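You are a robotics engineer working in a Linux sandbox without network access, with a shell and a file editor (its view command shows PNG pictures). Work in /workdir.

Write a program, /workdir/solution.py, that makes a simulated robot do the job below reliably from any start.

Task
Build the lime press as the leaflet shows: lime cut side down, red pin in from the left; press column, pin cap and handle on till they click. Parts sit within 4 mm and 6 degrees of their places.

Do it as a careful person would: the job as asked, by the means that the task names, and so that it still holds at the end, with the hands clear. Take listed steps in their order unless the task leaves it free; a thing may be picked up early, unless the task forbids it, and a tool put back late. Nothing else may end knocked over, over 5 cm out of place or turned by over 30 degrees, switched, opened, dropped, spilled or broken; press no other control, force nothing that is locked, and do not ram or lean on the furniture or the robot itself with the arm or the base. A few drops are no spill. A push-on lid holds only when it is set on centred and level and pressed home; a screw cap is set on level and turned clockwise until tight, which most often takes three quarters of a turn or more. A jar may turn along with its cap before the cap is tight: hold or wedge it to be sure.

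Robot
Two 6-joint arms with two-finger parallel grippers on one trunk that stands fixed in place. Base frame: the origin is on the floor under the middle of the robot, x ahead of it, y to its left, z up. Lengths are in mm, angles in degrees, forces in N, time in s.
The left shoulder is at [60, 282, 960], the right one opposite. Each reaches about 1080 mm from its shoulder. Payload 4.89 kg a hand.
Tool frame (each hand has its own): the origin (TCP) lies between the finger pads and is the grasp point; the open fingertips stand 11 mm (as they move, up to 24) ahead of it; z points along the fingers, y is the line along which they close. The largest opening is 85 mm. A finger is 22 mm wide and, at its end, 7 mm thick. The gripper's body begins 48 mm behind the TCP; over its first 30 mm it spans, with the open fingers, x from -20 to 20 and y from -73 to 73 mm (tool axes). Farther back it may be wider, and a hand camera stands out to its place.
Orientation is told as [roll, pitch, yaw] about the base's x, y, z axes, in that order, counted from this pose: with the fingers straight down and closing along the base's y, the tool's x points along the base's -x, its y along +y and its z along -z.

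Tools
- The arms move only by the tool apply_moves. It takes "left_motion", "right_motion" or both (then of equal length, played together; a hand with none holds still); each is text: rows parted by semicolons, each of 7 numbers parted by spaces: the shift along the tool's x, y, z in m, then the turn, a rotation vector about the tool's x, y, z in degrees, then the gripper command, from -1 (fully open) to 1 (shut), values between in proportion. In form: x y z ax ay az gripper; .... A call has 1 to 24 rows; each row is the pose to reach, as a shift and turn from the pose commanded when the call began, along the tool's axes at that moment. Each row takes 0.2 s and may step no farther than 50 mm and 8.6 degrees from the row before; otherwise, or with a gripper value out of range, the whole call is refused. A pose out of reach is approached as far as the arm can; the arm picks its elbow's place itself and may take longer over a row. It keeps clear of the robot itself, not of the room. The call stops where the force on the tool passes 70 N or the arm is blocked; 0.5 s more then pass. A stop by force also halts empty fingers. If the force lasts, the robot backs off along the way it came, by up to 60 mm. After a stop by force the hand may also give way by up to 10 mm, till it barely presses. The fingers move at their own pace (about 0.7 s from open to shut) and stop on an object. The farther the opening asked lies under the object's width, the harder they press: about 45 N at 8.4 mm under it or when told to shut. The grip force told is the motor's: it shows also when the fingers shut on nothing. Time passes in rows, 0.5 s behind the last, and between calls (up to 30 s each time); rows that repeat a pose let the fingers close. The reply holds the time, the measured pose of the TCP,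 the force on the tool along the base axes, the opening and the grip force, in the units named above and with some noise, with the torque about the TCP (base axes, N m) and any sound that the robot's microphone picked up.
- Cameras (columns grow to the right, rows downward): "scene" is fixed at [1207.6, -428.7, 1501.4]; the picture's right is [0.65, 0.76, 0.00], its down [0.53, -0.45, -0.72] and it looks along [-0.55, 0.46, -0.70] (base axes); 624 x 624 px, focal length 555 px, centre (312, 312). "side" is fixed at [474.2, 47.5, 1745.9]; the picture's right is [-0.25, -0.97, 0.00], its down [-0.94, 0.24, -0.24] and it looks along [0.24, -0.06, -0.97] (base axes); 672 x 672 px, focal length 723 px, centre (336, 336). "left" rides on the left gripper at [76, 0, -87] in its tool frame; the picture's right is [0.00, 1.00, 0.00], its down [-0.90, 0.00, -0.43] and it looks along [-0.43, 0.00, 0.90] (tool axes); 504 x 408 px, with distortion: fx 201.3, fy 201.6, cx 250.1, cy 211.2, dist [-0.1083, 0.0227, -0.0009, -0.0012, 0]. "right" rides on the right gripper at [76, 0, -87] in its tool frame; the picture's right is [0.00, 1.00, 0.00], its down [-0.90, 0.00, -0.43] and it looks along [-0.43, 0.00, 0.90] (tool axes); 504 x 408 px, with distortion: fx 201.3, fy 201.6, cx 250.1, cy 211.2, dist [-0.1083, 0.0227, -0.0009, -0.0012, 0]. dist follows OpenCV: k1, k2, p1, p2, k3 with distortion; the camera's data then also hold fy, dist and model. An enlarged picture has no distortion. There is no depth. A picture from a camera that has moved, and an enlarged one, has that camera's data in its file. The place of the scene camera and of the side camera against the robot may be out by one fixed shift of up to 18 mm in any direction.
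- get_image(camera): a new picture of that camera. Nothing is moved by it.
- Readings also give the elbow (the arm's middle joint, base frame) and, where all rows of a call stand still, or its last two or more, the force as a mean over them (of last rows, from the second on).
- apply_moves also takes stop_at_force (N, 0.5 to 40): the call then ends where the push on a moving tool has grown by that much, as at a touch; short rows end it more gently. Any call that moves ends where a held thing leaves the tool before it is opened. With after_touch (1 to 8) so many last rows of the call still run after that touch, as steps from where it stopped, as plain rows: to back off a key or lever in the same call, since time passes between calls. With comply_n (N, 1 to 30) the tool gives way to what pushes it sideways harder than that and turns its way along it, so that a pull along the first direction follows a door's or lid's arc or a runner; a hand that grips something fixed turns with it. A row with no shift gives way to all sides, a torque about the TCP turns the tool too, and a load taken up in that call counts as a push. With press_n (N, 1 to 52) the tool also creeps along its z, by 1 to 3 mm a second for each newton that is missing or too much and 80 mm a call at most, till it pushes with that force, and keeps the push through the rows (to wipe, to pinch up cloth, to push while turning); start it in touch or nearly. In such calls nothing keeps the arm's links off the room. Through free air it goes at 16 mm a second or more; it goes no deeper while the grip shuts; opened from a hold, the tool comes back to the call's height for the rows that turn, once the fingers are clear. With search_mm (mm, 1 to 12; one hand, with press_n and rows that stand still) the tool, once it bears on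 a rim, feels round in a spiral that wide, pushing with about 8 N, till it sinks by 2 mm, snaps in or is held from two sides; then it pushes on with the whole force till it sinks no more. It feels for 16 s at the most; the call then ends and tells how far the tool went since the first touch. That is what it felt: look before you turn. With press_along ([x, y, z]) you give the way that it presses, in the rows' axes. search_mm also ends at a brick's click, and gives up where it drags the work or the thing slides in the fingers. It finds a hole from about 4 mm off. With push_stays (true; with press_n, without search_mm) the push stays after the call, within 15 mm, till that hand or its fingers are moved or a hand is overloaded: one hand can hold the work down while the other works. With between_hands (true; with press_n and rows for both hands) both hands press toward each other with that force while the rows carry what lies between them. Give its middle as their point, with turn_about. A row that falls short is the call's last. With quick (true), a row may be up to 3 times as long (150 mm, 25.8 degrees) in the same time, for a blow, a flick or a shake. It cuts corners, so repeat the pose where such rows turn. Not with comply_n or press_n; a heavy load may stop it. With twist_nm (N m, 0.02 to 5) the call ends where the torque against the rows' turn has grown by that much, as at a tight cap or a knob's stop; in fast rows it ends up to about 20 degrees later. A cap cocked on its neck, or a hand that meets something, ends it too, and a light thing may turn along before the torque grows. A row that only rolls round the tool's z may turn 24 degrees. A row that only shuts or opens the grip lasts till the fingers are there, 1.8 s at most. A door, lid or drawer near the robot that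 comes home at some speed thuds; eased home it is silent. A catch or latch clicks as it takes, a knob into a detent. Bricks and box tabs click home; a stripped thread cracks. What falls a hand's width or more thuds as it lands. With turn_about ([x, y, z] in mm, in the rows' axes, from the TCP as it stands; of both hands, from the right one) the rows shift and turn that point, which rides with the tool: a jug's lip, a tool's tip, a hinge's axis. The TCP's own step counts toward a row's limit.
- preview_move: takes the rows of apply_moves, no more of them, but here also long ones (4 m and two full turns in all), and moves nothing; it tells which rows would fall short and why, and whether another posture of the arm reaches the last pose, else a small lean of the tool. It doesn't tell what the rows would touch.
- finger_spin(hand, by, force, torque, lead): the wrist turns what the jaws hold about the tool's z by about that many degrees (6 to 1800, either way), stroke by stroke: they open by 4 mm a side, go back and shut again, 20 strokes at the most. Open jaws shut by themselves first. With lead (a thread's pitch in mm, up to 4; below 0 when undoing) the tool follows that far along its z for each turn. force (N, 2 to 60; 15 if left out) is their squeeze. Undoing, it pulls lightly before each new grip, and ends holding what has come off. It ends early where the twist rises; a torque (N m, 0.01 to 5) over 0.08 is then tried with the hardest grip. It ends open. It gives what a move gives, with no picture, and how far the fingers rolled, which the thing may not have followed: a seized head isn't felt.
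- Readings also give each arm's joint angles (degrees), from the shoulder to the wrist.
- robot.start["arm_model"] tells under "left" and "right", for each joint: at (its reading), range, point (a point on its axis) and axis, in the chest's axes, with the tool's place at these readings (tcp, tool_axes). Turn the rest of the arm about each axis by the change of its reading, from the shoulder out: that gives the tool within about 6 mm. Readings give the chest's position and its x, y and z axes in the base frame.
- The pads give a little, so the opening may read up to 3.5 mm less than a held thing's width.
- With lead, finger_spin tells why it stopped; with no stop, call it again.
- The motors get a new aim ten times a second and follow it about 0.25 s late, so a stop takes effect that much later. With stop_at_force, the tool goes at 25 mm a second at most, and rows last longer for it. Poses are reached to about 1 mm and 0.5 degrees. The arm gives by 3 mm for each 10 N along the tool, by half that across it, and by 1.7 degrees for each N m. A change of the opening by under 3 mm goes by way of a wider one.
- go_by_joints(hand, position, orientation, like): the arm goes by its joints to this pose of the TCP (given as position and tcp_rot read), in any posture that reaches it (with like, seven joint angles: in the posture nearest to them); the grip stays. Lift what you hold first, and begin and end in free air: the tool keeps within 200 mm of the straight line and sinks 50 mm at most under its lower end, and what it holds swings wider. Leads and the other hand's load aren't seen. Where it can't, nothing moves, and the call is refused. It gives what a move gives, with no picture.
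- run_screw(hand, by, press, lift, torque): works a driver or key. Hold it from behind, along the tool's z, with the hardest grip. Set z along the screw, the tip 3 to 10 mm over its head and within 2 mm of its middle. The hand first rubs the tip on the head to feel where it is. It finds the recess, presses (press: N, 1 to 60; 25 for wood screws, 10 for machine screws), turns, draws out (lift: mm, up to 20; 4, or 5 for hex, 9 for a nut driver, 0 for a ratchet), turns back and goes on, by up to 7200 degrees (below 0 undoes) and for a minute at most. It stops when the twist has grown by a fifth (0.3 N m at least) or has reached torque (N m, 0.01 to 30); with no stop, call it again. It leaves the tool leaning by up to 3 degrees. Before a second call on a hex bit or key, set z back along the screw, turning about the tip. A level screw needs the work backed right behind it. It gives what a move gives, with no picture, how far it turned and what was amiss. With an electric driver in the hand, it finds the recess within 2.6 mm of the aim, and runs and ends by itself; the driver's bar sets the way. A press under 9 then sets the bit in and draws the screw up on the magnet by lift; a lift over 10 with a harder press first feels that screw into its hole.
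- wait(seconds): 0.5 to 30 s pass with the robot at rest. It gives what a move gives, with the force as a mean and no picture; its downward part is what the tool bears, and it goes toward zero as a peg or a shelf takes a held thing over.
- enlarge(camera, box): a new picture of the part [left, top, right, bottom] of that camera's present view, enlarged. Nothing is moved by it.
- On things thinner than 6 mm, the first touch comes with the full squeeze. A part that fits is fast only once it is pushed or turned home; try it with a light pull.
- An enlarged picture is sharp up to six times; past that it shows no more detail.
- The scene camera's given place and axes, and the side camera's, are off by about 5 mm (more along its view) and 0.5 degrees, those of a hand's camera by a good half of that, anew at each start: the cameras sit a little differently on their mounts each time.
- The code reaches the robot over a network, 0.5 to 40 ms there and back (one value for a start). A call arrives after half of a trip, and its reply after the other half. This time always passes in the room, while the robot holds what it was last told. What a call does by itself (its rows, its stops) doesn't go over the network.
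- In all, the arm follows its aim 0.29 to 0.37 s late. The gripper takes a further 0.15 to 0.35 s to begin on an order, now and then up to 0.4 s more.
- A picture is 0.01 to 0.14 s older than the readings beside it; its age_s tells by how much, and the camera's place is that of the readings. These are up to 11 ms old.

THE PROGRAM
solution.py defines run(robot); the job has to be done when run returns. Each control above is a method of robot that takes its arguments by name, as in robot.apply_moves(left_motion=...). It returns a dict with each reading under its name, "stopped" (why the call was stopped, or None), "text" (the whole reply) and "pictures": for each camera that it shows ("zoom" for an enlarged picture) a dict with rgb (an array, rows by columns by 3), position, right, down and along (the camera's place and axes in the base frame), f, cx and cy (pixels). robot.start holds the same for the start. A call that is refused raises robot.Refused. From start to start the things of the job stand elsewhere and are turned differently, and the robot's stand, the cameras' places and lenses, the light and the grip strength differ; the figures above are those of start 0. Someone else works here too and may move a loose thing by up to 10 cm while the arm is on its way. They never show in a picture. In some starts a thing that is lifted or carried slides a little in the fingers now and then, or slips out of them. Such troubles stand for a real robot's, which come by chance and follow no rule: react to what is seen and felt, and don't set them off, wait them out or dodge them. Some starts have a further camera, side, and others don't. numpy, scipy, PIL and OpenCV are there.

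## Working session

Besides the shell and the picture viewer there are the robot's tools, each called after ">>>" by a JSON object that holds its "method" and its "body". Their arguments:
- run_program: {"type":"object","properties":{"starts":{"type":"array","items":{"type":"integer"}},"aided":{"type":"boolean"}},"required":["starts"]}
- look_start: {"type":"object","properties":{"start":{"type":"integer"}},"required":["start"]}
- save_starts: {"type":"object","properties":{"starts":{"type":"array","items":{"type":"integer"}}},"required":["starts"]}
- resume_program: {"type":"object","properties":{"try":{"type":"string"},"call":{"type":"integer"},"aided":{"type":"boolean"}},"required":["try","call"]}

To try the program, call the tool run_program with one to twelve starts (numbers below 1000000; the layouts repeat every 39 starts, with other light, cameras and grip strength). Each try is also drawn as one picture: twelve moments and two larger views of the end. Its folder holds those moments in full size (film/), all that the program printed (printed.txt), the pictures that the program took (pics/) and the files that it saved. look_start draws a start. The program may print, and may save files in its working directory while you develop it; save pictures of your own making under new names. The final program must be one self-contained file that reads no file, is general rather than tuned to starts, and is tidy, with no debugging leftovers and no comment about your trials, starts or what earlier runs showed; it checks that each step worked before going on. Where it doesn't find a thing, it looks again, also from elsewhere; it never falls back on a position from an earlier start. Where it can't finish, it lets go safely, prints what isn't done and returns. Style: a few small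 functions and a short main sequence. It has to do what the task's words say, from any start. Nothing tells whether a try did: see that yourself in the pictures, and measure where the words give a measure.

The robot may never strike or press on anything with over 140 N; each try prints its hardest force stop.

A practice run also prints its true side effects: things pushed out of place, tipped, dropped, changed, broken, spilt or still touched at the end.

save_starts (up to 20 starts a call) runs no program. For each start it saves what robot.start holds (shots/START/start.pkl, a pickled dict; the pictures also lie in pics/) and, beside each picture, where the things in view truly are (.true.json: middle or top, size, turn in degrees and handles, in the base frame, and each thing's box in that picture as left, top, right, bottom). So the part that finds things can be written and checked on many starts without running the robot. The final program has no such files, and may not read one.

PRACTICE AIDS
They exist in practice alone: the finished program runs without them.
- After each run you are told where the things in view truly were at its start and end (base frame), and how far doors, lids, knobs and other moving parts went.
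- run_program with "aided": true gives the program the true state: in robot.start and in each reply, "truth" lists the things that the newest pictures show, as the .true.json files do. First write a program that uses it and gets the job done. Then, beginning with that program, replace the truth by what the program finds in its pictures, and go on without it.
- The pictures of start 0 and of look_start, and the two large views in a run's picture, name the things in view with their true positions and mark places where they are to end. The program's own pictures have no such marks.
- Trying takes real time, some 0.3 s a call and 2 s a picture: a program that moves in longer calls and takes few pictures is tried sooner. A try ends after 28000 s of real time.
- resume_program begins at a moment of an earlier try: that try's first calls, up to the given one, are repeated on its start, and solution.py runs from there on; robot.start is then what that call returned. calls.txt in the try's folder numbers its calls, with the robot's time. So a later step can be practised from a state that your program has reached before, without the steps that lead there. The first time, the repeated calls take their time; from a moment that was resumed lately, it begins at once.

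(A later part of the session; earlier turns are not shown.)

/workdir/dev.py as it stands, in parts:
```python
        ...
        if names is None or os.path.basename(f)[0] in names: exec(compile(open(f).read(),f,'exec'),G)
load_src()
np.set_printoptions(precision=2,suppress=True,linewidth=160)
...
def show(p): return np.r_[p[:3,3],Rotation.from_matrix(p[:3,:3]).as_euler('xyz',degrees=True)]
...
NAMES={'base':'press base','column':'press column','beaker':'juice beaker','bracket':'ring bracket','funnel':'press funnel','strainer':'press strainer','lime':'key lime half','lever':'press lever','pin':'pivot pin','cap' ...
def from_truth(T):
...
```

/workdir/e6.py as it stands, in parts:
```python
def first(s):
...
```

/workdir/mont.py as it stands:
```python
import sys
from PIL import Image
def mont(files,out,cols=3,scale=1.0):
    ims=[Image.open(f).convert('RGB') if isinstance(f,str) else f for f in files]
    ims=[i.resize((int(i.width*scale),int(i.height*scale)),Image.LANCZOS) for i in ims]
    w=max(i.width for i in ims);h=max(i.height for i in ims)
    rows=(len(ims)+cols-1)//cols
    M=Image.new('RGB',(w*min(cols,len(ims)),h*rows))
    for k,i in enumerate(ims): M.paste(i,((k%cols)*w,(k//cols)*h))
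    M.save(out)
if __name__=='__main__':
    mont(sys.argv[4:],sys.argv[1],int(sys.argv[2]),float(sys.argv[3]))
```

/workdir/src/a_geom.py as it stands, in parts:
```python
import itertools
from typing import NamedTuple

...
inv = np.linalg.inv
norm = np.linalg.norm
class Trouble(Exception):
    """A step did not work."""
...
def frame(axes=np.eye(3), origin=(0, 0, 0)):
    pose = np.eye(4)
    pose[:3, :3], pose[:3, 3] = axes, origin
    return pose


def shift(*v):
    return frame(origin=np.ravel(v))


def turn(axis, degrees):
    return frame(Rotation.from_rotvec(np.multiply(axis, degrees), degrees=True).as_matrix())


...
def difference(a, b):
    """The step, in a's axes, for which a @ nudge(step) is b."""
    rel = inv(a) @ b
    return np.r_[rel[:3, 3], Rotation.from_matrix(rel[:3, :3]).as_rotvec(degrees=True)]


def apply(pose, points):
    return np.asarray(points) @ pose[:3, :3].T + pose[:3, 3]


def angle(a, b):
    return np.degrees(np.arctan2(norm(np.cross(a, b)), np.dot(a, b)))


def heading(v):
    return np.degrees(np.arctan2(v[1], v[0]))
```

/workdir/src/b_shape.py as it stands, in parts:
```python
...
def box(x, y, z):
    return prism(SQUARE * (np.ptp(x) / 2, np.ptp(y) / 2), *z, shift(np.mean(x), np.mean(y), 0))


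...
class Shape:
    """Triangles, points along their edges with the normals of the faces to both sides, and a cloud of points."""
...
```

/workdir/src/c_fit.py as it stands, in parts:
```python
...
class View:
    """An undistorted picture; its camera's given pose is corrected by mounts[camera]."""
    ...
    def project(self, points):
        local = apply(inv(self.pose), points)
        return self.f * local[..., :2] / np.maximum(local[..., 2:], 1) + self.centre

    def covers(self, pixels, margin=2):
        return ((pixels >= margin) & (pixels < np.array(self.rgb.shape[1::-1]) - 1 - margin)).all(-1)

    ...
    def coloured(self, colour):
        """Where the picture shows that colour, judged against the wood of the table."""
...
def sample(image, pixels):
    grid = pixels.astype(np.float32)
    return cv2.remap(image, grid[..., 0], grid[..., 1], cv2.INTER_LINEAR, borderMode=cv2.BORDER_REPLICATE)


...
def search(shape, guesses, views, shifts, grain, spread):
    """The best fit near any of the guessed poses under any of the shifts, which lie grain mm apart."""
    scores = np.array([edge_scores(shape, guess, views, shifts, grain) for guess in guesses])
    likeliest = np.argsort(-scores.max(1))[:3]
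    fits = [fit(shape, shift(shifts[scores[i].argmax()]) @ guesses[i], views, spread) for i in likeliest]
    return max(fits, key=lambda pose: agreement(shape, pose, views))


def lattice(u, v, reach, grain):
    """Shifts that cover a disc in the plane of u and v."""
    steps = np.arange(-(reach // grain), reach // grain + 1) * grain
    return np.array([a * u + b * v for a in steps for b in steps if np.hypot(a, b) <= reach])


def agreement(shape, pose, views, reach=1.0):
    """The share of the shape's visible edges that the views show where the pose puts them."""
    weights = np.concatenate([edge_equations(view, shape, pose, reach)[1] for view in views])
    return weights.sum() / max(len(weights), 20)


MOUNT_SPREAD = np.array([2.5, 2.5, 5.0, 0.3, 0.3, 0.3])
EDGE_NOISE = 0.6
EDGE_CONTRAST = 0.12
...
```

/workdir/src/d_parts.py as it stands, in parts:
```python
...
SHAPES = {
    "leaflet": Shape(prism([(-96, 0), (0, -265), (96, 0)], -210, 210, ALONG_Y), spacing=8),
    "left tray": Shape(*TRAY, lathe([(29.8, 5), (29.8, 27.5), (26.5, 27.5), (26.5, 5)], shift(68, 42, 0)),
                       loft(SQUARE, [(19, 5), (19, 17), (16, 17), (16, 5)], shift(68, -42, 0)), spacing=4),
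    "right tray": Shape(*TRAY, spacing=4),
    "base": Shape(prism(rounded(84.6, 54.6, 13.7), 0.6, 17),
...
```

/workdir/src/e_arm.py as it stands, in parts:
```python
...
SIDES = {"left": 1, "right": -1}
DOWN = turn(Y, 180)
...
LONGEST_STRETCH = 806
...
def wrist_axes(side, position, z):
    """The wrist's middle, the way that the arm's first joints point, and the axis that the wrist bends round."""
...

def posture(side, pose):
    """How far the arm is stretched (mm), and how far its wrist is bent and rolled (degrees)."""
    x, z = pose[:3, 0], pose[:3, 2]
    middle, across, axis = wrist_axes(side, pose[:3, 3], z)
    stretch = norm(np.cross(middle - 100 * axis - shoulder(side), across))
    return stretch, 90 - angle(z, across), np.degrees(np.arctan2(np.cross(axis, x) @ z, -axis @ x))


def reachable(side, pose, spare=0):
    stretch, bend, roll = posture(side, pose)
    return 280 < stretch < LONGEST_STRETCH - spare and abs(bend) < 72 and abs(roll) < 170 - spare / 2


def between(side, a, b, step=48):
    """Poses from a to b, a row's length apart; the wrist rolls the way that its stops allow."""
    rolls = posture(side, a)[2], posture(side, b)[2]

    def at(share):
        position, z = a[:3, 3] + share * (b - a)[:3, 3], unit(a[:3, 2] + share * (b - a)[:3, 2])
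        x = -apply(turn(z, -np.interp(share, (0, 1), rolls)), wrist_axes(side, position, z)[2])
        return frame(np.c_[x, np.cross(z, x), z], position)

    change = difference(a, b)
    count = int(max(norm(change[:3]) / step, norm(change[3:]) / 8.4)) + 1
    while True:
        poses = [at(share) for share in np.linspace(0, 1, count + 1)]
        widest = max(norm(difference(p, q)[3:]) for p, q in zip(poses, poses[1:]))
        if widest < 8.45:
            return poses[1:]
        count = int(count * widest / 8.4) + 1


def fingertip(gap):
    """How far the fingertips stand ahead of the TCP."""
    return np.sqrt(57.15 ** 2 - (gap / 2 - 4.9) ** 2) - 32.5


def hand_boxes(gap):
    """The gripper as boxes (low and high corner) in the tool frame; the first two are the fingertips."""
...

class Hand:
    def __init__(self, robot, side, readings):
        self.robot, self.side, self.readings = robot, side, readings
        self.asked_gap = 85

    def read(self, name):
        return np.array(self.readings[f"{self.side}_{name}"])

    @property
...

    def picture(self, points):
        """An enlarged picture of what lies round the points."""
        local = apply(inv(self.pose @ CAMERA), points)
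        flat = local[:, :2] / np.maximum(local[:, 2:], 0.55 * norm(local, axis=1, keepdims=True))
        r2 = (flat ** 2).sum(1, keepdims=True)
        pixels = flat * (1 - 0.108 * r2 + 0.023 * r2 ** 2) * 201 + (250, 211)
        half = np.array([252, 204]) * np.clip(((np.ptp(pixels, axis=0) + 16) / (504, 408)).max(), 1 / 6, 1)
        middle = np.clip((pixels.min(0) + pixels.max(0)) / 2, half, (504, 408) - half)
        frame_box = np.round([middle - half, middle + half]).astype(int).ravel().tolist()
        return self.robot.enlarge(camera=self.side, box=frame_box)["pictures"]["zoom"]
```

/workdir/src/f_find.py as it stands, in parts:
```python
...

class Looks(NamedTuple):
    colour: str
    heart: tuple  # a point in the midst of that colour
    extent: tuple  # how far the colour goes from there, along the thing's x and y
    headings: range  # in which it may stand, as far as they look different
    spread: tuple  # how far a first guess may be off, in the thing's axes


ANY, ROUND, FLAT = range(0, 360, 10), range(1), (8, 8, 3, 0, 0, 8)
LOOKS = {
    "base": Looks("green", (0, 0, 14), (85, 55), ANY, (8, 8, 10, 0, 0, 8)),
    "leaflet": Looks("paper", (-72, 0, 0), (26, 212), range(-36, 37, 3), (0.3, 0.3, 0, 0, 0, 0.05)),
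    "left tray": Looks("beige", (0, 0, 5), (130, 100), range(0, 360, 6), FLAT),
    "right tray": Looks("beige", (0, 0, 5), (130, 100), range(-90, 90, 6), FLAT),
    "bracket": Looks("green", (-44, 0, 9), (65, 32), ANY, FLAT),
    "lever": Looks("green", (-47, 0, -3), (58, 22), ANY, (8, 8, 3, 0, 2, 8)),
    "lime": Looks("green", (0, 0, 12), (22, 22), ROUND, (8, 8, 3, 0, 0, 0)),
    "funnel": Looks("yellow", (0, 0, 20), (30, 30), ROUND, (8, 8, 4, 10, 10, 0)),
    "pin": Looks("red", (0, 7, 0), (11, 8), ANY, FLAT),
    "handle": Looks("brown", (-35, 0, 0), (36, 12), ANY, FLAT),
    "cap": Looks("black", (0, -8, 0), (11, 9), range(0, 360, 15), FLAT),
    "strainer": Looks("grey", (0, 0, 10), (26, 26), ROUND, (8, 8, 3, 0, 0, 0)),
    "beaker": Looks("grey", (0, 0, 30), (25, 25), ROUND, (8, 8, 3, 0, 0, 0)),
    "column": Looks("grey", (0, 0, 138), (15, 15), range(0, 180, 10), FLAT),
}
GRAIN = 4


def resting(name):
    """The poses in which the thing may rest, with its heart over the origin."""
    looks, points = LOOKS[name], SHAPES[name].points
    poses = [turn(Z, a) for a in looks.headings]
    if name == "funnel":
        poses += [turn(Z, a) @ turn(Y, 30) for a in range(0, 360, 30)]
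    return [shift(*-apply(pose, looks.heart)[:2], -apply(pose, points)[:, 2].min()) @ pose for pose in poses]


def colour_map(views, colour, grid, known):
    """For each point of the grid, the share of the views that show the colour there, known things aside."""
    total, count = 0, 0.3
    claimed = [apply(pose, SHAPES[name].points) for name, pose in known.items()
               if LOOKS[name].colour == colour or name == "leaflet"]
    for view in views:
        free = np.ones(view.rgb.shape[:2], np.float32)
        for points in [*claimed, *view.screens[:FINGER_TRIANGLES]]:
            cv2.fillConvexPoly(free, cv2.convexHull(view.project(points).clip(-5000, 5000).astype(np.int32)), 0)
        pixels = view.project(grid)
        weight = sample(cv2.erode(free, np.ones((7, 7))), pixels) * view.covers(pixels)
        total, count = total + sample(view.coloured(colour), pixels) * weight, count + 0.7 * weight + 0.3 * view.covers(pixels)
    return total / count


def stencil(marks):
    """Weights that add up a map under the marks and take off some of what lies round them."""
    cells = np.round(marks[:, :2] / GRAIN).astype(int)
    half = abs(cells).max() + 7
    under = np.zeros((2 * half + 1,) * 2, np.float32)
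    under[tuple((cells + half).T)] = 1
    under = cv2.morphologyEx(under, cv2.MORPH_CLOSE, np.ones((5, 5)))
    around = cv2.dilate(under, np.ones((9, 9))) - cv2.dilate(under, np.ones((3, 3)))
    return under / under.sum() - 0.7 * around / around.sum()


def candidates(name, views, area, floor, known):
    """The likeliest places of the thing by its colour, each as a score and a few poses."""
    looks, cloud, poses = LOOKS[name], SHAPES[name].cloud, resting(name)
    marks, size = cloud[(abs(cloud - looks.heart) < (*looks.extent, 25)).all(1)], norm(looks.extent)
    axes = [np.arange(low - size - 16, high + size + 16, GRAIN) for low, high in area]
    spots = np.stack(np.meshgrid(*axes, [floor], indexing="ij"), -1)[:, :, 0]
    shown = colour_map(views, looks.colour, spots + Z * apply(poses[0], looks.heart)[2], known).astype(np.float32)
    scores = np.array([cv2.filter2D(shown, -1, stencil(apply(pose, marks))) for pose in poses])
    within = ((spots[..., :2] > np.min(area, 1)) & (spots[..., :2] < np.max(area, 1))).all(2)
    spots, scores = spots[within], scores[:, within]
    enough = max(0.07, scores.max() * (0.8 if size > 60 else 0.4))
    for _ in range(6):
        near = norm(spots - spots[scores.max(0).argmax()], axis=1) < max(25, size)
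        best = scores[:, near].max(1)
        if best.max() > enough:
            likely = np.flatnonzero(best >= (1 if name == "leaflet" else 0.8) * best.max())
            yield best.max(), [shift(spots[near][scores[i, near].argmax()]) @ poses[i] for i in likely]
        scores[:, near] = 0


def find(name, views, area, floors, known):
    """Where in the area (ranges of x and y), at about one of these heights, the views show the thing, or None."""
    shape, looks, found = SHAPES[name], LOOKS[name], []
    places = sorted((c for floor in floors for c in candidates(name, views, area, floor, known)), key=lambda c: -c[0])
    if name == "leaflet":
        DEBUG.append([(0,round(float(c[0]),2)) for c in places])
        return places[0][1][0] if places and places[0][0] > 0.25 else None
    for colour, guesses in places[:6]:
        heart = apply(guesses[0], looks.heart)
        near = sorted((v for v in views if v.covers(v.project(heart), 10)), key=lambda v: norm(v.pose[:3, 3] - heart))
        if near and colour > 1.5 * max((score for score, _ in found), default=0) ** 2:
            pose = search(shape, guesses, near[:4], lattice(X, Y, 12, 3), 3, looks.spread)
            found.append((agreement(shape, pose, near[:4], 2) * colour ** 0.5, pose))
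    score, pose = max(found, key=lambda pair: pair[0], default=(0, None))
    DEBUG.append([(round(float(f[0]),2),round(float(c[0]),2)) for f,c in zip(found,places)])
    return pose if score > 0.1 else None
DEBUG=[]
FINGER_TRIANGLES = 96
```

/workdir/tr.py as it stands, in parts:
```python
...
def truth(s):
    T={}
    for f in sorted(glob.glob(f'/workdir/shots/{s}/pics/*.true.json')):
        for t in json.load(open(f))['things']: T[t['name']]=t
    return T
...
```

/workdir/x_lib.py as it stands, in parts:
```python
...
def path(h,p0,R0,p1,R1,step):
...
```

```bash
cd /workdir && python3 - <<'E'
p='src/a_geom.py'; s=open(p).read()
s=s.replace('import itertools\nfrom typing','''"""Builds the lime press: finds the parts with the hand cameras and puts them together in the leaflet's order."""
import functools
import itertools
import re
from typing''')
s=s.rstrip('\n')+'''


def raised(pose, height):
    return shift(0, 0, height) @ pose
'''
open(p,'w').write(s)

p='src/c_fit.py'; s=open(p).read()
s=s.replace('EDGE_NOISE = 0.6','EDGE_NOISE = 2.5')
open(p,'w').write(s)

p='src/e_arm.py'; s=open(p).read()
a=s.index('def reachable'); b=s.index('def between')
s=s[:a]+s[b:]
s=s.replace('''def posture(side, pose):''','''def wrist_joints(side, pose):
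    """The middles of the wrist's housings, from the hand to the forearm."""
    middle, across, axis = wrist_axes(side, pose[:3, 3], pose[:3, 2])
    return np.array([middle, middle - 100 * axis, middle - 100 * axis + 127 * SIDES[side] * across])


def posture(side, pose):''')
s=s[:s.index('class Hand:')]+'''@functools.cache
def hand_shape(gap):
    return Shape(*[box(*corners.T) for corners in hand_boxes(gap)], spacing=8)


def upright(yaw, lean=0):
    """The tool with its fingers down, leaning them away from its camera."""
    return turn(Z, yaw) @ turn(Y, -lean) @ DOWN


class Hand:
    def __init__(self, robot, side, readings):
        self.robot, self.side, self.readings = robot, side, readings
        self.asked_gap, self.clicked = 85, False
        self.load, self.hold = None, None  # the name of what it carries, and that thing's pose in the tool frame
        self.wall = -560

    def read(self, name):
        return np.array(self.readings[f"{self.side}_{name}"])

    @property
    def pose(self):
        axes = Rotation.from_euler("xyz", self.read("tcp_rot"), degrees=True).as_matrix()
        return frame(axes, self.read("position")) @ DOWN

    @property
    def gap(self):
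        return float(self.read("finger_gap"))

    def reaches(self, pose, spare):
        stretch, bend, roll = posture(self.side, pose)
        return (280 < stretch < LONGEST_STRETCH - spare and abs(bend) < 72 and abs(roll) < 170 - spare
                and wrist_joints(self.side, pose)[2, 1] > self.wall + 110 + spare)

    def within_reach(self, pose):
        """The pose, drawn toward an easy place as far as the arm needs."""
        inward = (np.array([450, 200 * SIDES[self.side], 0]) - pose[:3, 3]) * (1, 1, 0)
        for share in np.arange(0, 1, 0.02):
            if self.reaches(shift(share * inward) @ pose, 8):
                return shift(share * inward) @ pose
        raise Trouble(f"the {self.side} arm cannot take up a pose")

    def rows(self, start, poses):
        steps = [difference(start, pose) / (1000, 1000, 1000, 1, 1, 1) for pose in poses]
        grip = np.clip(1 - self.asked_gap / 42.5, -1, 1)
        return ";".join(" ".join(f"{v:.5f}" for v in (*step, grip)) for step in steps)

    def play(self, poses, **options):
        """Send the poses as rows; tells why the robot stopped, if it did."""
        start = self.pose
        for i in range(0, len(poses), 24):
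            reply = self.robot.apply_moves(**{self.side + "_motion": self.rows(start, poses[i:i + 24])}, **options)
            self.readings.update(reply)
            self.clicked |= bool(re.search("heard:.*(snap|click)", reply["text"]))
            if reply["stopped"]:
                return reply["stopped"]
            start = poses[i:i + 24][-1]

    def move(self, *goals, step=48, gap=None):
        """Go through the poses in free air."""
        self.asked_gap = self.asked_gap if gap is None else gap
        legs = [between(self.side, a, b, step) for a, b in zip((self.pose, *goals), goals)]
        stopped = self.play([pose for leg in legs for pose in leg + leg[-1:]])
        if not stopped and norm(difference(self.pose, goals[-1])[:3]) > 3:
            stopped = self.play(between(self.side, self.pose, goals[-1], step) + [goals[-1]])
        if stopped or norm(difference(self.pose, goals[-1])[:3]) > 8:
            raise Trouble(f"the {self.side} hand did not arrive ({stopped or 'out of reach'})")

    def settle(self, goal, way):
        """Go to the pose, and as exactly as the arm can onto its line along that way."""
        for _ in range(5):
            self.move(goal, step=12)
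            if norm(np.cross((goal - self.pose)[:3, 3], way)) < 0.45:
                break

    def feel(self, goal, force):
        """Go slowly toward the pose; tells whether something was touched on the way."""
        return bool(self.play(between(self.side, self.pose, goal, 4), stop_at_force=force))

    def press(self, way, force, distance=0, **options):
        """Push along the way with that force, for as long as it takes to go that far."""
        along = (self.pose[:3, :3].T @ way).round(5).tolist()
        self.play([self.pose] * int(np.clip(5 + distance / 3, 5, 24)), press_n=force, press_along=along, **options)

    def set_gap(self, gap):
        self.asked_gap = gap
        self.play([self.pose] * 2)

'''+s[s.index('    def picture(self'):].rstrip('\n')+'\n'
s=s.replace('''        frame_box = np.round([middle - half, middle + half]).astype(int).ravel().tolist()
        return self.robot.enlarge(camera=self.side, box=frame_box)["pictures"]["zoom"]
''','''        return self.enlarge(np.round([middle - half, middle + half]).astype(int).ravel().tolist())

    def enlarge(self, part):
        return self.robot.enlarge(camera=self.side, box=part)["pictures"]["zoom"]
''')
open(p,'w').write(s)

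p='src/d_parts.py'; s=open(p).read().rstrip('\n')+'''


class Grip(NamedTuple):
    tip: tuple  # where the fingertips go, in the part's axes
    width: float
    yaws: tuple
    leans: tuple = (0, 10, -10, 20, -20, 30, -30, 40, -40)
    squeeze: float = 0  # the opening to ask for


class Joint(NamedTuple):
    parent: str
    place: tuple  # in the parent's axes
    way: np.ndarray  # that the part goes in
    stroke: float  # from how far off it has to come straight
    clicks: bool = False


GRIPS = {
    "column": Grip((0, 0, 88), 30, (0, 90, 180, 270)),
    "beaker": Grip((0, 0, 25), 49, (0,)),
    "bracket": Grip((0, 0, 12), 39, (0, 180)),
    "funnel": Grip((0, 0, 23), 59, (0,)),
    "strainer": Grip((0, 0, 8.5), 51, (0,)),
    "lime": Grip((0, 0, 6), 42, (0,), squeeze=37),
    "lever": Grip((-42, 0, -5), 12, (0, 180)),
    "pin": Grip((0, 16.9, -9.4), 22, (-90,), (28,)),
    "cap": Grip((0, -17.7, -9.4), 22, (90,), (28,)),
    "handle": Grip((-35, 0, -6), 24, (0, 180)),
}
JOINTS = {  # in the leaflet's order
    "column": Joint("base", (55, 0, 6), -Z, 14, clicks=True),
    "beaker": Joint("base", (-20, 0, 12.5), -Z, 8),
    "bracket": Joint("column", (0, 0, 75.3), -Z, 73),
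    "funnel": Joint("bracket", (-75, 0, -9.5), -Z, 16),
    "strainer": Joint("funnel", (0, 0, 24.5), -Z, 10),
    "lime": Joint("strainer", (0, 0, 10.4), -Z, 9),
    "lever": Joint("column", (0, 0, 133), -Z, 25),
    "pin": Joint("column", (0, 15, 133), -Y, 45),
    "cap": Joint("pin", (0, -30, 0), Y, 15, clicks=True),
    "handle": Joint("lever", (-100, 0, 0), X, 27, clicks=True),
}
ROUND_ABOUT = {"beaker": Z, "funnel": Z, "strainer": Z, "lime": Z, "pin": Y, "cap": Y, "handle": X}


def twins(name):
    """The turns that leave the part as it is."""
    if name in ROUND_ABOUT:
        return [turn(ROUND_ABOUT[name], a) for a in range(0, 360, 15)]
    return [np.eye(4), turn(Z, 180)] if name == "column" else [np.eye(4)]


def leeway(name, mm, degrees):
    """A spread of so many mm and degrees, but for the turn that a round part does not show."""
    return np.r_[np.ones(3) * mm, degrees * (1 - ROUND_ABOUT.get(name, np.zeros(3)))]
'''
open(p,'w').write(s)

p='src/f_find.py'; s=open(p).read()
a=s.index('class Looks'); b=s.index('def resting')
s=s[:a]+'''class Looks(NamedTuple):
    colour: str
    heart: tuple  # a point in the midst of that colour
    extent: tuple  # how far the colour goes from there, along the thing's x and y
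    headings: range  # in which it may stand, as far as they look different


ANY, HALF, ROUND = range(0, 360, 10), range(-90, 90, 10), range(1)
LOOKS = {
    "base": Looks("green", (0, 0, 14), (85, 55), ANY),
    "leaflet": Looks("paper", (-72, 0, 0), (26, 212), range(-36, 37, 3)),
    "left tray": Looks("beige", (0, 0, 5), (130, 100), range(0, 360, 6)),
    "right tray": Looks("beige", (0, 0, 5), (130, 100), range(-90, 90, 6)),
    "bracket": Looks("green", (-44, 0, 9), (65, 32), ANY),
    "lever": Looks("green", (-47, 0, -3), (58, 22), ANY),
    "lime": Looks("green", (0, 0, 12), (22, 22), ROUND),
    "funnel": Looks("yellow", (0, 0, 20), (30, 30), ROUND),
    "pin": Looks("red", (0, 7, 0), (11, 8), ANY),
    "handle": Looks("brown", (-35, 0, 0), (36, 12), HALF),
    "beaker": Looks("grey", (0, 0, 30), (25, 25), ROUND),
    "strainer": Looks("grey", (0, 0, 10), (26, 26), ROUND),
    "column": Looks("grey", (0, 0, 138), (15, 15), HALF),
    "cap": Looks("black", (0, -8, 0), (11, 9), HALF),
}
GRAIN = 4
FINGER_TRIANGLES = 96


'''+s[b:]
a=s.index('def colour_map'); b=s.index('def stencil')
s=s[:a]+'''def silhouette(view, points):
    hull = cv2.convexHull(view.project(points).clip(-9999, 9999).astype(np.int32))
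    return cv2.fillConvexPoly(np.zeros(view.rgb.shape[:2], np.uint8), hull, 1)


def colour_map(views, colour, grid, ground, claimed):
    """For each point of the grid, the share of the views that show the colour there.

    Only what shows in front of the ground counts, and not the fingers or the claimed things.
    """
    total, count = 0, 0.3
    for view in views:
        taken = np.max([silhouette(view, p) for p in [*claimed, *view.screens[:FINGER_TRIANGLES]]], 0)
        free = silhouette(view, ground) > cv2.dilate(taken, np.ones((7, 7)))
        pixels = view.project(grid)
        weight = sample(free.astype(np.float32), pixels) * view.covers(pixels)
        total += sample(view.coloured(colour), pixels) * weight
        count += 0.7 * weight + 0.3 * view.covers(pixels)
    return total / count


'''+s[b:]
a=s.index('def candidates')
s=s[:a]+'''def candidates(name, views, area, floor, known):
    """The likeliest places of the thing by its colour, each as a score and a few poses, the best one first."""
    looks, cloud, poses = LOOKS[name], SHAPES[name].cloud, resting(name)
    marks, size = cloud[(abs(cloud - looks.heart) < (*looks.extent, 25)).all(1)], norm(looks.extent)
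    axes = [np.arange(low - size - 16, high + size + 16, GRAIN) for low, high in area]
    spots = np.stack(np.meshgrid(*axes, [floor], indexing="ij"), -1)[:, :, 0]
    claimed = [apply(pose, SHAPES[other].points) for other, pose in known.items()
               if other == "leaflet" or LOOKS[other].colour == looks.colour]
    ground = np.vstack([spots[3::4, ::4], spots[3::4, ::4] + (100, 0, 0)]).reshape(-1, 3)
    shown = colour_map(views, looks.colour, spots + Z * apply(poses[0], looks.heart)[2], ground, claimed)
    scores = np.array([cv2.filter2D(shown.astype(np.float32), -1, stencil(apply(pose, marks))) for pose in poses])
    within = ((spots[..., :2] > np.min(area, 1)) & (spots[..., :2] < np.max(area, 1))).all(2)
    spots, scores = spots[within], scores[:, within]
    enough = max(0.07, scores.max() * (0.8 if size > 60 else 0.3))
    for _ in range(5):
        near = norm(spots - spots[scores.max(0).argmax()], axis=1) < max(25, size)
        best = scores[:, near].max(1)
        if best.max() > enough:
            likely = np.argsort(-best)[:(best > 0.75 * best.max()).sum()]
            yield best.max(), [shift(spots[near][scores[i, near].argmax()]) @ poses[i] for i in likely]
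        scores[:, near] = 0


def find(name, views, area, floors, known):
    """Where in the area (ranges of x and y), at about one of these heights, the views show the thing, or None."""
    shape, found = SHAPES[name], []
    places = sorted((c for floor in floors for c in candidates(name, views, area, floor, known)), key=lambda c: -c[0])
    if name == "leaflet":  # its print is all edges, so its colour has to do
        return next((guesses[0] for colour, guesses in places if colour > 0.3), None)
    spread = leeway(name, (8, 8, 1), np.array([10, 10, 0]) if name == "funnel" else 8 * Z)
    for colour, guesses in places[:5]:
        heart = apply(guesses[0], LOOKS[name].heart)
        near = sorted((v for v in views if v.covers(v.project(heart), 10)), key=lambda v: norm(v.pose[:3, 3] - heart))
        if near and colour > 1.5 * max((score for score, _ in found), default=0) ** 2:
            pose = search(shape, guesses, near[:5], lattice(X, Y, 12, 3), 3, spread)
            found.append((agreement(shape, pose, near[:5], 2) * colour ** 0.5, pose))
    score, pose = max(found, key=lambda pair: pair[0], default=(0, None))
    LOG("find", name, [(round(float(f[0]), 2), round(float(c[0]), 2)) for f, c in zip(found, places)])
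    return pose if score > 0.14 else None
'''
open(p,'w').write(s)
E
cat > src/g_cell.py <<'E'


# ---------------------------------------------------------------- the robot among the things

ROOM = 12  # mm kept free round a travelling hand


def box_distances(points, boxes):
    """How near the points come to each of the boxes, up to 30 mm."""
    points = points[((points > boxes.min((0, 1)) - 30) & (points < boxes.max((0, 1)) + 30)).all(1), None]
    outside = np.maximum(np.maximum(boxes[:, 0] - points, points - boxes[:, 1]), 0)
    return norm(outside, axis=2).min(0, initial=30)


class Cell:
    """The robot and what is known of the things round it."""

    def __init__(self, robot):
        readings = dict(robot.start)
        self.hands = {side: Hand(robot, side, readings) for side in SIDES}
        self.mounts = {side: np.zeros(6) for side in SIDES}
        self.places = {}  # the poses of the things at rest
        self.built = ["base"]
        self.table = 0
        self.surveys = 0

    def other(self, hand):
        return next(h for h in self.hands.values() if h is not hand)

    def things(self):
        return {**self.places, **{h.load: h.pose @ h.hold for h in self.hands.values() if h.load}}

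    def view(self, hand, picture, name=None):
        """The picture as a view of the named thing, which the hands and the other things may hide."""
        view = View(hand.side, picture, self.mounts)
        bodies = [(hand_shape(round(h.gap)), h.pose) for h in (self.other(hand),)]
        bodies += [(SHAPES[n], pose) for n, pose in self.things().items() if name and n != name]
        screens = [apply(pose, shape.triangles) for shape, pose in bodies
                   if view.covers(view.project(apply(pose, shape.cloud))).any()]
        fingers = apply(hand.pose, hand_shape(round(hand.gap)).triangles[:FINGER_TRIANGLES])
        view.screens = np.concatenate([fingers, *screens])
        return view

    def look(self, hand, name):
        return self.view(hand, hand.picture(apply(self.things()[name], SHAPES[name].points)), name)

    def obstacles(self, hand, places=None):
        other = self.other(hand)
        things = self.things() if places is None else places
        clouds = [apply(pose, SHAPES[name].cloud) for name, pose in things.items() if name != hand.load or places]
        if places is None:
            clouds.append(apply(other.pose, hand_shape(round(other.gap)).cloud))
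        return np.vstack(clouds)

    def clearances(self, hand, pose, boxes, obstacles):
        """How near each of the boxes (in the tool frame), and last the wrist, comes to the obstacles or the table."""
        local = apply(inv(pose), obstacles)
        lowest = pose[2, 3] + (boxes * pose[2, :3]).min(1).sum(1) - self.table
        wrist = min(norm(obstacles[::5] - joint, axis=1).min() for joint in wrist_joints(hand.side, pose)) - 65
        return np.r_[np.minimum(box_distances(local, boxes), lowest), wrist]

    def is_free(self, hand, poses):
        boxes = np.concatenate([hand_boxes(hand.gap), hand_boxes(max(hand.gap, hand.asked_gap))[:6]])
        if hand.load:
            load = apply(hand.hold, SHAPES[hand.load].points)
            boxes = np.concatenate([boxes, [(load.min(0), load.max(0))]])
        obstacles = self.obstacles(hand)
        return all(self.clearances(hand, pose, boxes, obstacles).min() > ROOM for pose in poses)

    def vantage(self, hand, pose):
        """The pose, raised till the hand is free and drawn in till the arm reaches it."""
        for rise in range(0, 300, 8):
            if self.is_free(hand, [hand.within_reach(raised(pose, rise))]):
                return hand.within_reach(raised(pose, rise))
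        raise Trouble(f"no room for the {hand.side} hand")

    def travel(self, hand, goal):
        """Go up as far as needed, across, and down to the goal."""
        ends = hand.pose, goal
        for height in np.arange(min(end[2, 3] for end in ends), self.table + 450, 15):
            tops = [end if end[2, 3] >= height else hand.within_reach(raised(end, height - end[2, 3])) for end in ends]
            if self.is_free(hand, [tops[0], *between(hand.side, *tops, step=20)][::-1]):
                return hand.move(*[top for top, end in zip(tops, ends) if top is not end][:1 * (tops[0] is not ends[0])],
                                 tops[1], *[goal][:1 * (tops[1] is not goal)])
        raise Trouble(f"no way for the {hand.side} hand")

    def park(self, hand):
        goal = shift(360, 285 * SIDES[hand.side], 1100) @ DOWN
        if norm(difference(hand.pose, goal)[:3]) > 20:
            self.travel(hand, goal)

    def two_views(self, hand, name, pose):
        """Views of the thing from both sides of that pose of the hand."""
        sides = sorted((pose @ shift(0, y, 0) for y in (50, -50)), key=lambda p: norm((p - hand.pose)[:3, 3]))
        views = []
        for side in sides:
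            self.travel(hand, self.vantage(hand, side))
            views.append(self.look(hand, name))
        return views
E
python3 - <<'E'
p='/workdir/src/g_cell.py'; s=open(p).read()
a=s.index('                return hand.move(*[top'); b=s.index('        raise Trouble(f"no way')
s=s[:a]+'''                path = [ends[0], *tops, goal]
                return hand.move(*[b for a, b in zip(path, path[1:]) if b is not a])
'''+s[b:]
open(p,'w').write(s)
E
cat > src/h_plan.py <<'E'


# ---------------------------------------------------------------- choosing grasps

OPEN_BY = 13  # mm over a part's width


def grasps(name):
    """The tool's possible poses in the part's axes; leaning, the fingers' lower corners keep their height."""
    grip = GRIPS[name]
    for yaw, lean in itertools.product(grip.yaws, grip.leans):
        corner = 11 * np.sin(np.radians(lean))
        tip = shift(grip.tip) @ turn(Z, yaw) @ shift(corner, 0, abs(corner))
        yield tip @ upright(0, lean) @ shift(0, 0, -fingertip(grip.width))


def awkwardness(cell, hand, name, pose, rise, obstacles):
    """How bad a pose is to take or leave the part in, coming from that much higher; over 100 where it won't do."""
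    tilt = angle(pose[:3, 2], -Z)
    if tilt > 56 or not (hand.reaches(pose, 14) and hand.reaches(raised(pose, rise), 9)):
        return np.inf
    room = cell.clearances(hand, pose, hand_boxes(GRIPS[name].width + OPEN_BY), obstacles)
    tips, fingers, rest = room[:2].min(), room[2:6].min(), room[6:].min()
    stretch, _, roll = posture(hand.side, pose)
    crowding = np.maximum(0, np.array([4 - tips, 6 - fingers, (20 - rest) / 3])) ** 2 / 4
    return (tilt / 20) ** 2 + (roll / 120) ** 2 + max(0, stretch - 740) / 40 + crowding.sum() + 100 * (room.min() <= 0)


def seat(cell, name):
    joint = JOINTS[name]
    return cell.places[joint.parent] @ shift(joint.place)


def best_twin(cell, hand, name, pose, grasp, rise):
    """The least awkward of the poses that equal this one of the part, for that grasp, with its awkwardness."""
    obstacles = cell.obstacles(hand, {**cell.places, name: pose})
    options = [pose @ twin for twin in twins(name)]
    costs = [awkwardness(cell, hand, name, option @ grasp, rise, obstacles) for option in options]
    return min(costs), options[np.argmin(costs)]


def best_seat(cell, hand, name, grasp):
    joint = JOINTS[name]
    return best_twin(cell, hand, name, seat(cell, name), grasp, 25 - joint.way[2] * joint.stroke)


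def plan_pick(cell, name):
    """The hand and the grasp that suit both the part's place and its seat; the part's pose becomes the twin to take."""
    sides = {"pin": ["left"], "cap": ["right"]}.get(name, SIDES)
    options = []
    for hand, grasp in itertools.product([cell.hands[side] for side in sides], grasps(name)):
        cost, pose = best_twin(cell, hand, name, cell.places[name], grasp, 50)
        if cost < min((option[0] for option in options), default=100):
            options.append((cost + best_seat(cell, hand, name, grasp)[0], hand, grasp, pose))
    cost, hand, grasp, pose = min(options, key=lambda option: option[0], default=(np.inf,) * 4)
    if cost > 100:
        raise Trouble(f"no hand can take the {name} to its place")
    LOG("plan", name, hand.side, round(cost, 1), "tilt", round(angle((pose @ grasp)[:3, 2], -Z)))
    cell.places[name] = pose
    return hand, grasp
E
cat tr.py; cat > t9.py <<'E'
from dev import *
import dev,tr,time,sys
dev.LOG=lambda *a:None
class R: start={}
def cell_for(s):
    T=tr.truth(s); P=from_truth(T)
    if 'left tray' not in P:
        P['left tray']=shift(P['bracket'][:3,3]*(1,1,0)+(862-857.5,-40,740))
    L=P['left tray']; 
    P['right tray']=shift(0,-390,0)@L
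    P.setdefault('pin',L@shift(-60,-35,16)); P.setdefault('cap',L@shift(-88,-337,16)); P.setdefault('handle',L@shift(-25,-395,17)); P.setdefault('lever',L@shift(96,-335,23.5))
    if 'funnel' in P:
        t=T[NAMES['funnel']]; P['funnel']=P['funnel']@shift(0,0,16)@turn(Z,t['yaw'])@turn(Y,t['tilt'])@shift(0,0,-16)
    c=Cell(R); c.places=P; c.table=740
    for h in c.hands.values():
        h.wall=L[1,3]-195-600; h.readings.update({h.side+'_position':[360,285*SIDES[h.side],1100],h.side+'_tcp_rot':[0,0,0],h.side+'_finger_gap':85})
    return c
def test(s):
    c=cell_for(s); out='%2d '%s; t0=time.time()
    for n in JOINTS:
        if n not in c.places: out+=f' {n}:?'
        else:
            try:
                h,g=plan_pick(c,n); a=best_twin(c,h,n,c.places[n],g,50); b=best_seat(c,h,n,g)
                out+=f' {n[:3]} {h.side[0]}{angle((a[1]@g)[:3,2],-Z):2.0f}/{angle((b[1]@g)[:3,2],-Z):2.0f} {a[0]:3.0f}+{b[0]:<2.0f}'
            except Trouble as e: out+=f' {n.upper():>9s} FAILS  '
        c.places[n]=seat(c,n)
        if n=='column' and abs(heading(c.places['base'][:3,0]))>60:
            b=c.places['base'][:3,3]; c.places['base']=shift(min(b[0],790),c.places['left tray'][1,3]-195,740); c.places['column']=seat(c,n)
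    return out+f' {time.time()-t0:.0f}s'
if __name__=='__main__':
    from multiprocessing import Pool
    for o in Pool(2).imap(test,[int(a) for a in sys.argv[1:]] or range(39)): print(o)
E
sed -i 's/^load_src()/LOG=print\nload_src()/' dev.py; OMP_NUM_THREADS=1 python3 t9.py
```

```text
import json,glob,pickle
def truth(s):
    T={}
    for f in sorted(glob.glob(f'/workdir/shots/{s}/pics/*.true.json')):
        for t in json.load(open(f))['things']: T[t['name']]=t
    return T
def start(s): return pickle.load(open(f'/workdir/shots/{s}/start.pkl','rb'))
 0  col l10/10   1+1  bea r20/20   1+1    BRACKET FAILS   fun l10/10   1+0  str r10/10   0+0  lim l 0/ 0   0+0  lev r10/10   0+0  pin l28/31   3+3  cap r28/28   3+2  han r 0/ 0   0+0  16s
 1  col l10/10   1+1  bea r20/20   1+1  bra l10/10   0+4  fun l 0/ 0   0+0  str r 0/ 0   0+0  lim r 0/ 0   0+0  lev r 0/ 0   0+0  pin l28/28   3+2  cap r28/28   3+2  han r 0/ 0   0+0  22s
 2  col l10/10   1+1  bea r20/20   1+1  bra l10/10   0+2  fun l 0/ 0   0+0  str r 0/ 0   0+0  lim r10/10   0+0  lev r 0/ 0   0+0  pin l28/28   3+2  cap r28/28   3+2  han r 0/ 0   0+0  15s
 3  col l10/10   1+1  bea r30/30   3+2  bra l10/10   0+2  fun l40/40   5+4  str r 0/ 0   0+0  lim r30/30   3+2  lev r10/10   0+0  pin l28/28   3+2  cap r28/28   3+2  han r 0/ 0   0+0  9s
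 4  col l40/40   5+5  bea r20/20   1+1  bra l40/40   4+5  fun l18/20   1+1  str r10/10   0+1  lim r10/10   0+1  lev r20/20   1+2  pin l28/31   3+4  cap r28/31   3+3  han r 0/ 0   0+1  10s
 5  col l20/20   1+2  bea r20/20   1+1  bra l20/20   1+2  fun l10/10   0+0  str r10/10   1+0  lim r10/10   0+0  lev r20/20   1+1  pin l28/28   3+3  cap r28/31   3+4  han r 0/ 0   0+0  13s
 6  col l10/10   2+1  bea r20/20   1+1  bra l10/10   0+1  fun l 5/ 0   0+0  str l20/20   2+1  lim r10/10   0+0  lev r 0/ 0   0+0  pin l28/28   3+2  cap r28/28   3+2  han r 0/ 0   0+0  17s
 7  col l 0/ 0   1+1  bea r20/20   1+1    BRACKET FAILS   fun l 0/ 0   0+0  str r 0/ 0   0+0  lim r10/10   0+0  lev r 0/ 0   0+0  pin l28/28   3+3  cap r28/28   3+2  han r 0/ 0   0+0  20s
 8  col r10/10   1+2  bea r20/20   1+1  bra r20/20   2+2  fun l 8/30   1+2  str r10/10   0+0  lim r10/10   0+0  lev r10/10   0+1  pin l28/31   3+4  cap r28/28   3+3  han r 0/ 0   0+0  18s
 9  col r30/30   3+4  bea r20/20   1+1  bra l40/40   7+4  fun l 9/10   0+0  str r10/10   0+0  lim r10/10   1+0  lev r10/10   0+0  pin l28/28   3+2  cap r28/31   3+3  han r 0/ 0   0+0  13s
10  col l10/10   1+1  bea r20/20   1+1  bra l10/10   0+1  fun l23/10   1+1  str r20/20   2+1  lim r10/10   0+0  lev r10/10   1+0  pin l28/28   3+3  cap r28/28   3+2  han r 0/ 0   0+0  14s
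11  col l20/20   2+2  bea r20/20   1+1  bra l10/10   0+1  fun l 0/ 0   0+0  str r10/10   0+0  lim r10/10   0+0  lev r 0/ 0   1+0  pin l28/28   3+2  cap r28/28   3+2  han r 0/ 0   0+0  14s
12  col l30/30   2+3  bea r30/30   3+2  bra l40/40   4+5     FUNNEL FAILS   str r10/10   0+1  lim r10/10   1+1  lev r20/20   1+1  pin l28/31   3+4  cap r28/31   3+4  han r 0/ 0   0+0  9s
13  col l10/10   1+2  bea r20/20   1+1  bra l20/20   1+2  fun l10/10   1+0  str r10/10   0+0  lim l10/10   0+0  lev r10/10   0+1  pin l28/28   3+2  cap r28/31   3+3  han r 0/ 0   0+0  17s
14  col l10/10   1+1  bea r20/20   1+1    BRACKET FAILS   fun l23/10   1+0  str r 0/ 0   0+0  lim r10/10   0+0  lev r 0/ 0   0+0  pin l28/28   3+2  cap r28/28   3+2  han r 0/ 0   0+0  18s
15  col l 0/ 0   1+1  bea l20/20   1+1  bra l 0/ 0   0+1  fun r 0/ 0   0+0  str r 0/ 0   0+0  lim r 0/ 0   0+0  lev r 0/ 0   0+0  pin l28/28   3+3  cap r28/28   3+2  han r 0/ 0   0+0  17s
16  col l10/10   1+1  bea r20/20   1+1  bra l10/10   0+1  fun l 0/ 0   0+0  str r 0/ 0   0+0  lim r 0/ 0   0+0  lev r10/10   0+0  pin l28/28   3+3  cap r28/28   3+2  han r 0/ 0   0+0  14s
17  col l20/20   1+2  bea r20/20   1+1  bra r10/10   2+1     FUNNEL FAILS   str r 0/ 0   0+0  lim r 0/ 0   0+0  lev r 0/ 0   0+0  pin l28/31   3+3  cap r28/28   3+2  han r 0/ 0   0+0  15s
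18  col l10/10   1+1  bea r20/20   1+1  bra l10/10   0+2  fun l 3/ 0   0+0  str r 0/ 0   0+0  lim r10/10   1+0  lev r 0/ 0   0+0  pin l28/28   3+2  cap r28/28   3+2  han r 0/ 0   0+0  15s
19  col l 0/ 0   1+1  bea r20/20   1+1  bra l10/10   0+1  fun l23/10   2+1  str r10/10   0+0  lim r20/20   2+1  lev r10/10   1+0  pin l28/28   3+2  cap r28/28   3+2  han r 0/ 0   0+0  10s
20  col l10/10   1+2  bea r20/20   1+1  bra r10/10   0+1  fun l 0/ 0   0+0  str r 0/ 0   0+0  lim r10/10   0+0  lev r 0/ 0   0+0  pin l28/28   3+2  cap r28/28   3+3  han r 0/ 0   0+0  16s
21  col l10/10   1+1  bea r20/20   1+1  bra l 0/ 0   0+1  fun l 0/ 0   0+0  str r 0/ 0   0+0  lim l 0/ 0   0+0  lev r 0/ 0   0+0  pin l28/28   3+2  cap r28/28   3+2  han r 0/ 0   0+0  18s
22  col r 0/ 0   1+1  bea r20/20   1+1  bra l 0/ 0   0+1  fun l 0/ 0   0+0  str r 0/ 0   0+0  lim r10/10   0+0  lev r 0/ 0   0+0  pin l28/28   3+2  cap r28/28   3+2  han r 0/ 0   0+0  15s
23  col r10/10   1+1  bea l20/20   1+1  bra l10/10   0+1  fun l23/10   1+0  str r10/10   0+0  lim r 0/ 0   0+0  lev r 0/ 0   0+0  pin l28/28   3+2  cap r28/28   3+2  han r 0/ 0   0+0  17s
24  col l10/10   1+1  bea r20/20   1+1  bra l10/10   0+1  fun l15/20   1+1  str r 0/ 0   0+0  lim r 0/ 0   0+0  lev r 0/ 0   0+0  pin l28/28   3+2  cap r28/28   3+2  han r 0/ 0   0+0  15s
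25  col l 0/ 0   1+1  bea l20/20   1+1  bra l 0/ 0   0+1  fun l 0/ 0   0+0  str r 0/ 0   0+0  lim r 0/ 0   0+0  lev r 0/ 0   0+0  pin l28/28   3+2  cap r28/28   3+2  han r 0/ 0   0+0  18s
26  col l10/10   2+1  bea r20/20   1+1  bra l10/10   0+1  fun l 0/ 0   0+0  str r 0/ 0   0+0  lim r10/10   0+0  lev r10/10   0+0  pin l28/28   3+2  cap r28/28   3+2  han r 0/ 0   0+0  15s
27  col r40/40   4+5  bea r20/20   1+2    BRACKET FAILS   fun r20/20   1+2  str r20/20   1+2  lim r20/20   1+2  lev r30/30   2+3  pin l28/40   3+6  cap r28/51   3+8  han r10/10   0+1  11s
28  col l 0/ 0   1+1  bea r20/20   1+1  bra l 0/ 0   0+1  fun l10/10   0+0  str r 0/ 0   0+0  lim r 0/ 0   0+0  lev r 0/ 0   0+0  pin l28/28   3+2  cap r28/28   3+2  han r 0/ 0   0+0  16s
29  col l20/20   2+2  bea r20/20   1+1  bra l10/10   0+1  fun l 2/ 0   0+0  str r10/10   0+0  lim r10/10   0+0  lev r10/10   0+0  pin l28/28   3+2  cap r28/28   3+2  han r 0/ 0   0+0  13s
30  col r 0/ 0   1+1  bea r20/20   1+1  bra l 0/ 0   0+3  fun r15/20   1+1  str r 0/ 0   0+0  lim r 0/ 0   0+0  lev r 0/ 0   0+0  pin l28/28   3+2  cap r28/28   3+2  han r 0/ 0   0+0  19s
31  col l10/10   1+1  bea r20/20   1+1  bra l20/20   1+2  fun l32/10   3+0  str r 0/ 0   0+0  lim r 0/ 0   0+0  lev r 0/ 0   0+0  pin l28/31   3+3  cap r28/28   3+2  han r 0/ 0   0+0  9s
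32  col l 0/ 0   1+1  bea l20/20   1+1  bra l 0/ 0   0+1  fun l 9/10   0+0  str r 0/ 0   0+0  lim r10/10   0+0  lev r 0/ 0   0+0  pin l28/28   3+2  cap r28/28   3+2  han r 0/ 0   0+0  17s
33  col r20/20   3+2  bea r30/30   3+2  bra l30/30   2+3  fun l41/10   4+1  str r 0/ 0   0+0  lim r 0/ 0   0+0  lev r10/10   0+0  pin l28/31   3+4  cap r28/28   3+2  han r 0/ 0   0+0  8s
34  col l10/10   1+1  bea r20/20   1+1  bra l10/10   0+2  fun l 0/ 0   0+0  str r 0/ 0   0+0  lim r 0/ 0   0+0  lev r10/10   0+0  pin l28/31   3+3  cap r28/28   3+2  han r 0/ 0   0+0  17s
35  col r 0/ 0   1+1  bea r20/20   1+1  bra r10/10   0+1  fun l 2/ 0   0+0  str r 0/ 0   0+0  lim r 0/ 0   0+0  lev r 0/ 0   0+0  pin l28/28   3+2  cap r28/28   3+2  han r 0/ 0   0+0  19s
36  col l30/30   3+3  bea r20/20   1+1  bra l10/10   0+1  fun l28/20   3+1  str r10/10   0+0  lim r10/10   0+0  lev r10/10   0+1  pin l28/28   3+2  cap r28/28   3+3  han r 0/ 0   0+0  11s
37  col l10/10   1+1  bea r20/20   1+1  bra l 0/ 0   0+1  fun l15/20   1+1  str r10/10   0+0  lim r 0/ 0   0+0  lev r 0/ 0   0+0  pin l28/28   3+3  cap r28/28   3+2  han r 0/ 0   0+0  14s
38  col l 0/ 0   1+1  bea r20/20   1+1  bra l 0/ 0   0+1  fun l 0/ 0   0+0  str r 0/ 0   0+0  lim r 0/ 0   0+0  lev r 0/ 0   0+0  pin l28/28   3+2  cap r28/28   3+2  han r 0/ 0   0+0  19s
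```

```bash
cd /workdir && cat > ta.py <<'E'
from t9 import *
for s,n in ((0,'bracket'),(7,'bracket'),(14,'bracket'),(27,'bracket'),(12,'funnel'),(17,'funnel')):
    c=cell_for(s)
    for m in JOINTS:
        if m==n: break
        c.places[m]=seat(c,m)
    T=tr.truth(s); print(s,n,show(c.places[n]),'base',show(c.places['base']),'leaflet',show(c.places['leaflet']) if 'leaflet' in c.places else None,T[NAMES[n]]['tilt'],T[NAMES[n]]['foot_top_z'])
    for h in c.hands.values():
        print('  ',h.side,' '.join('%.0f+%.0f'%(best_twin(c,h,n,c.places[n],g,50)[0],best_seat(c,h,n,g)[0]) for g in grasps(n)))
    h=c.hands['left']; g=next(grasps(n)); print('  ',c.clearances(h,c.places[n]@g,hand_boxes(GRIPS[n].width+13),c.obstacles(h,c.places)))
E
python3 ta.py
```

```text
0 bracket [ 688.92  253.95  745.      0.      0.   -172.  ] base [803.  11. 740.   0.   0. -11.] leaflet None 0 [745.0, 779.0]
   left inf+inf inf+2 inf+inf inf+2 inf+inf inf+2 inf+inf inf+4 inf+inf 0+inf 0+inf 0+inf 1+inf 1+inf 2+inf 2+inf 4+inf 4+inf
   right inf+inf inf+2 3+inf inf+2 3+inf inf+2 4+inf inf+4 6+inf inf+inf 1+inf inf+3 1+inf inf+3 2+inf inf+4 4+inf inf+6
   [  6.7    6.7    6.75   6.75  22.72  22.72  30.    30.    30.    30.   178.96]
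7 bracket [729.53 309.52 740.     0.     0.   178.  ] base [673. -31. 740.   0.   0. -12.] leaflet [999.  21. 740.   0.   0.  -7.] 0 [740.0, 774.0]
   left inf+1 inf+1 inf+2 inf+2 inf+inf inf+2 inf+inf inf+4 inf+inf 0+inf 0+inf 0+inf 1+inf 1+inf 2+inf 2+inf 115+inf 4+inf
   right inf+1 inf+1 inf+1 inf+2 inf+2 inf+2 inf+inf inf+4 inf+inf inf+3 inf+3 inf+3 inf+3 inf+3 inf+inf inf+4 inf+inf inf+6
   [  6.7    6.7    6.75   6.75  22.72  22.72  30.    30.    30.    30.   178.96]
14 bracket [ 619.87  334.84  740.      0.      0.   -161.  ] base [725.  14. 740.   0.   0.  -6.] leaflet [1033.  125.  740.    0.    0.    3.] 0 [740.0, 774.0]
   left inf+1 inf+1 inf+inf inf+2 inf+inf inf+2 inf+inf inf+4 inf+inf 104+inf 104+inf 104+inf 105+inf 105+inf 106+inf 106+inf 6+inf 108+inf
   right inf+1 inf+1 inf+inf inf+2 107+inf inf+2 108+inf inf+4 8+inf inf+3 inf+inf inf+3 106+inf inf+3 106+inf inf+4 6+inf inf+6
   [  0.     6.7    6.75   6.75  22.72  22.72  30.    30.    30.    30.   178.96]
27 bracket [857.5 200.  745.    0.    0.    0. ] base [963. -28. 740.   0.   0.  13.] leaflet None 0 [745.0, 779.0]
   left 0+inf 0+inf 1+inf 1+inf inf+inf 2+inf inf+inf 4+inf inf+inf inf+inf inf+inf inf+inf inf+inf inf+inf inf+inf inf+inf inf+inf inf+inf
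   right inf+inf inf+inf inf+inf inf+inf inf+inf inf+inf inf+inf inf+inf inf+inf inf+inf inf+inf inf+inf inf+inf inf+inf inf+inf inf+inf inf+inf inf+inf
   [  6.7    6.7    6.75   6.75  22.72  22.72  30.    30.    30.    30.   178.96]
12 funnel [1016.24   99.96  743.58    0.     33.    -27.  ] base [889. -24. 740.   0.   0.   4.] leaflet None 33 [723.0, 791.0]
   left inf+inf inf+1 inf+3 inf+1 inf+3 inf+2 inf+4 inf+4 inf+5
   right inf+inf inf+1 inf+2 inf+1 inf+2 inf+2 inf+3 inf+4 inf+5
   [  6.55   6.55  16.43  16.43  30.    30.    30.    30.    30.    30.   129.72]
17 funnel [912.54  54.11 743.58   0.    33.   -14.  ] base [802. -78. 740.   0.   0.   0.] leaflet None 33 [723.0, 791.0]
   left inf+1 inf+0 inf+2 inf+1 inf+2 inf+2 inf+3 inf+4 inf+5
   right inf+0 inf+0 inf+0 inf+1 inf+2 inf+2 inf+3 inf+4 inf+4
   [  6.55   6.55  16.43  16.43  30.    30.    30.    30.    30.    30.   146.31]
```

```bash
cd /workdir && ls shots/0/pics; python3 mont.py v/a.png 3 0.8 $(for s in 0 7 14 27 12 17; do ls shots/$s/pics/*_scene.png | head -1; done)
```

```text
000_left.json
000_left.png
000_left.true.json
000_right.json
000_right.png
000_right.true.json
000_scene.json
000_scene.png
000_scene.true.json
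000_side.json
000_side.png
000_side.true.json
```

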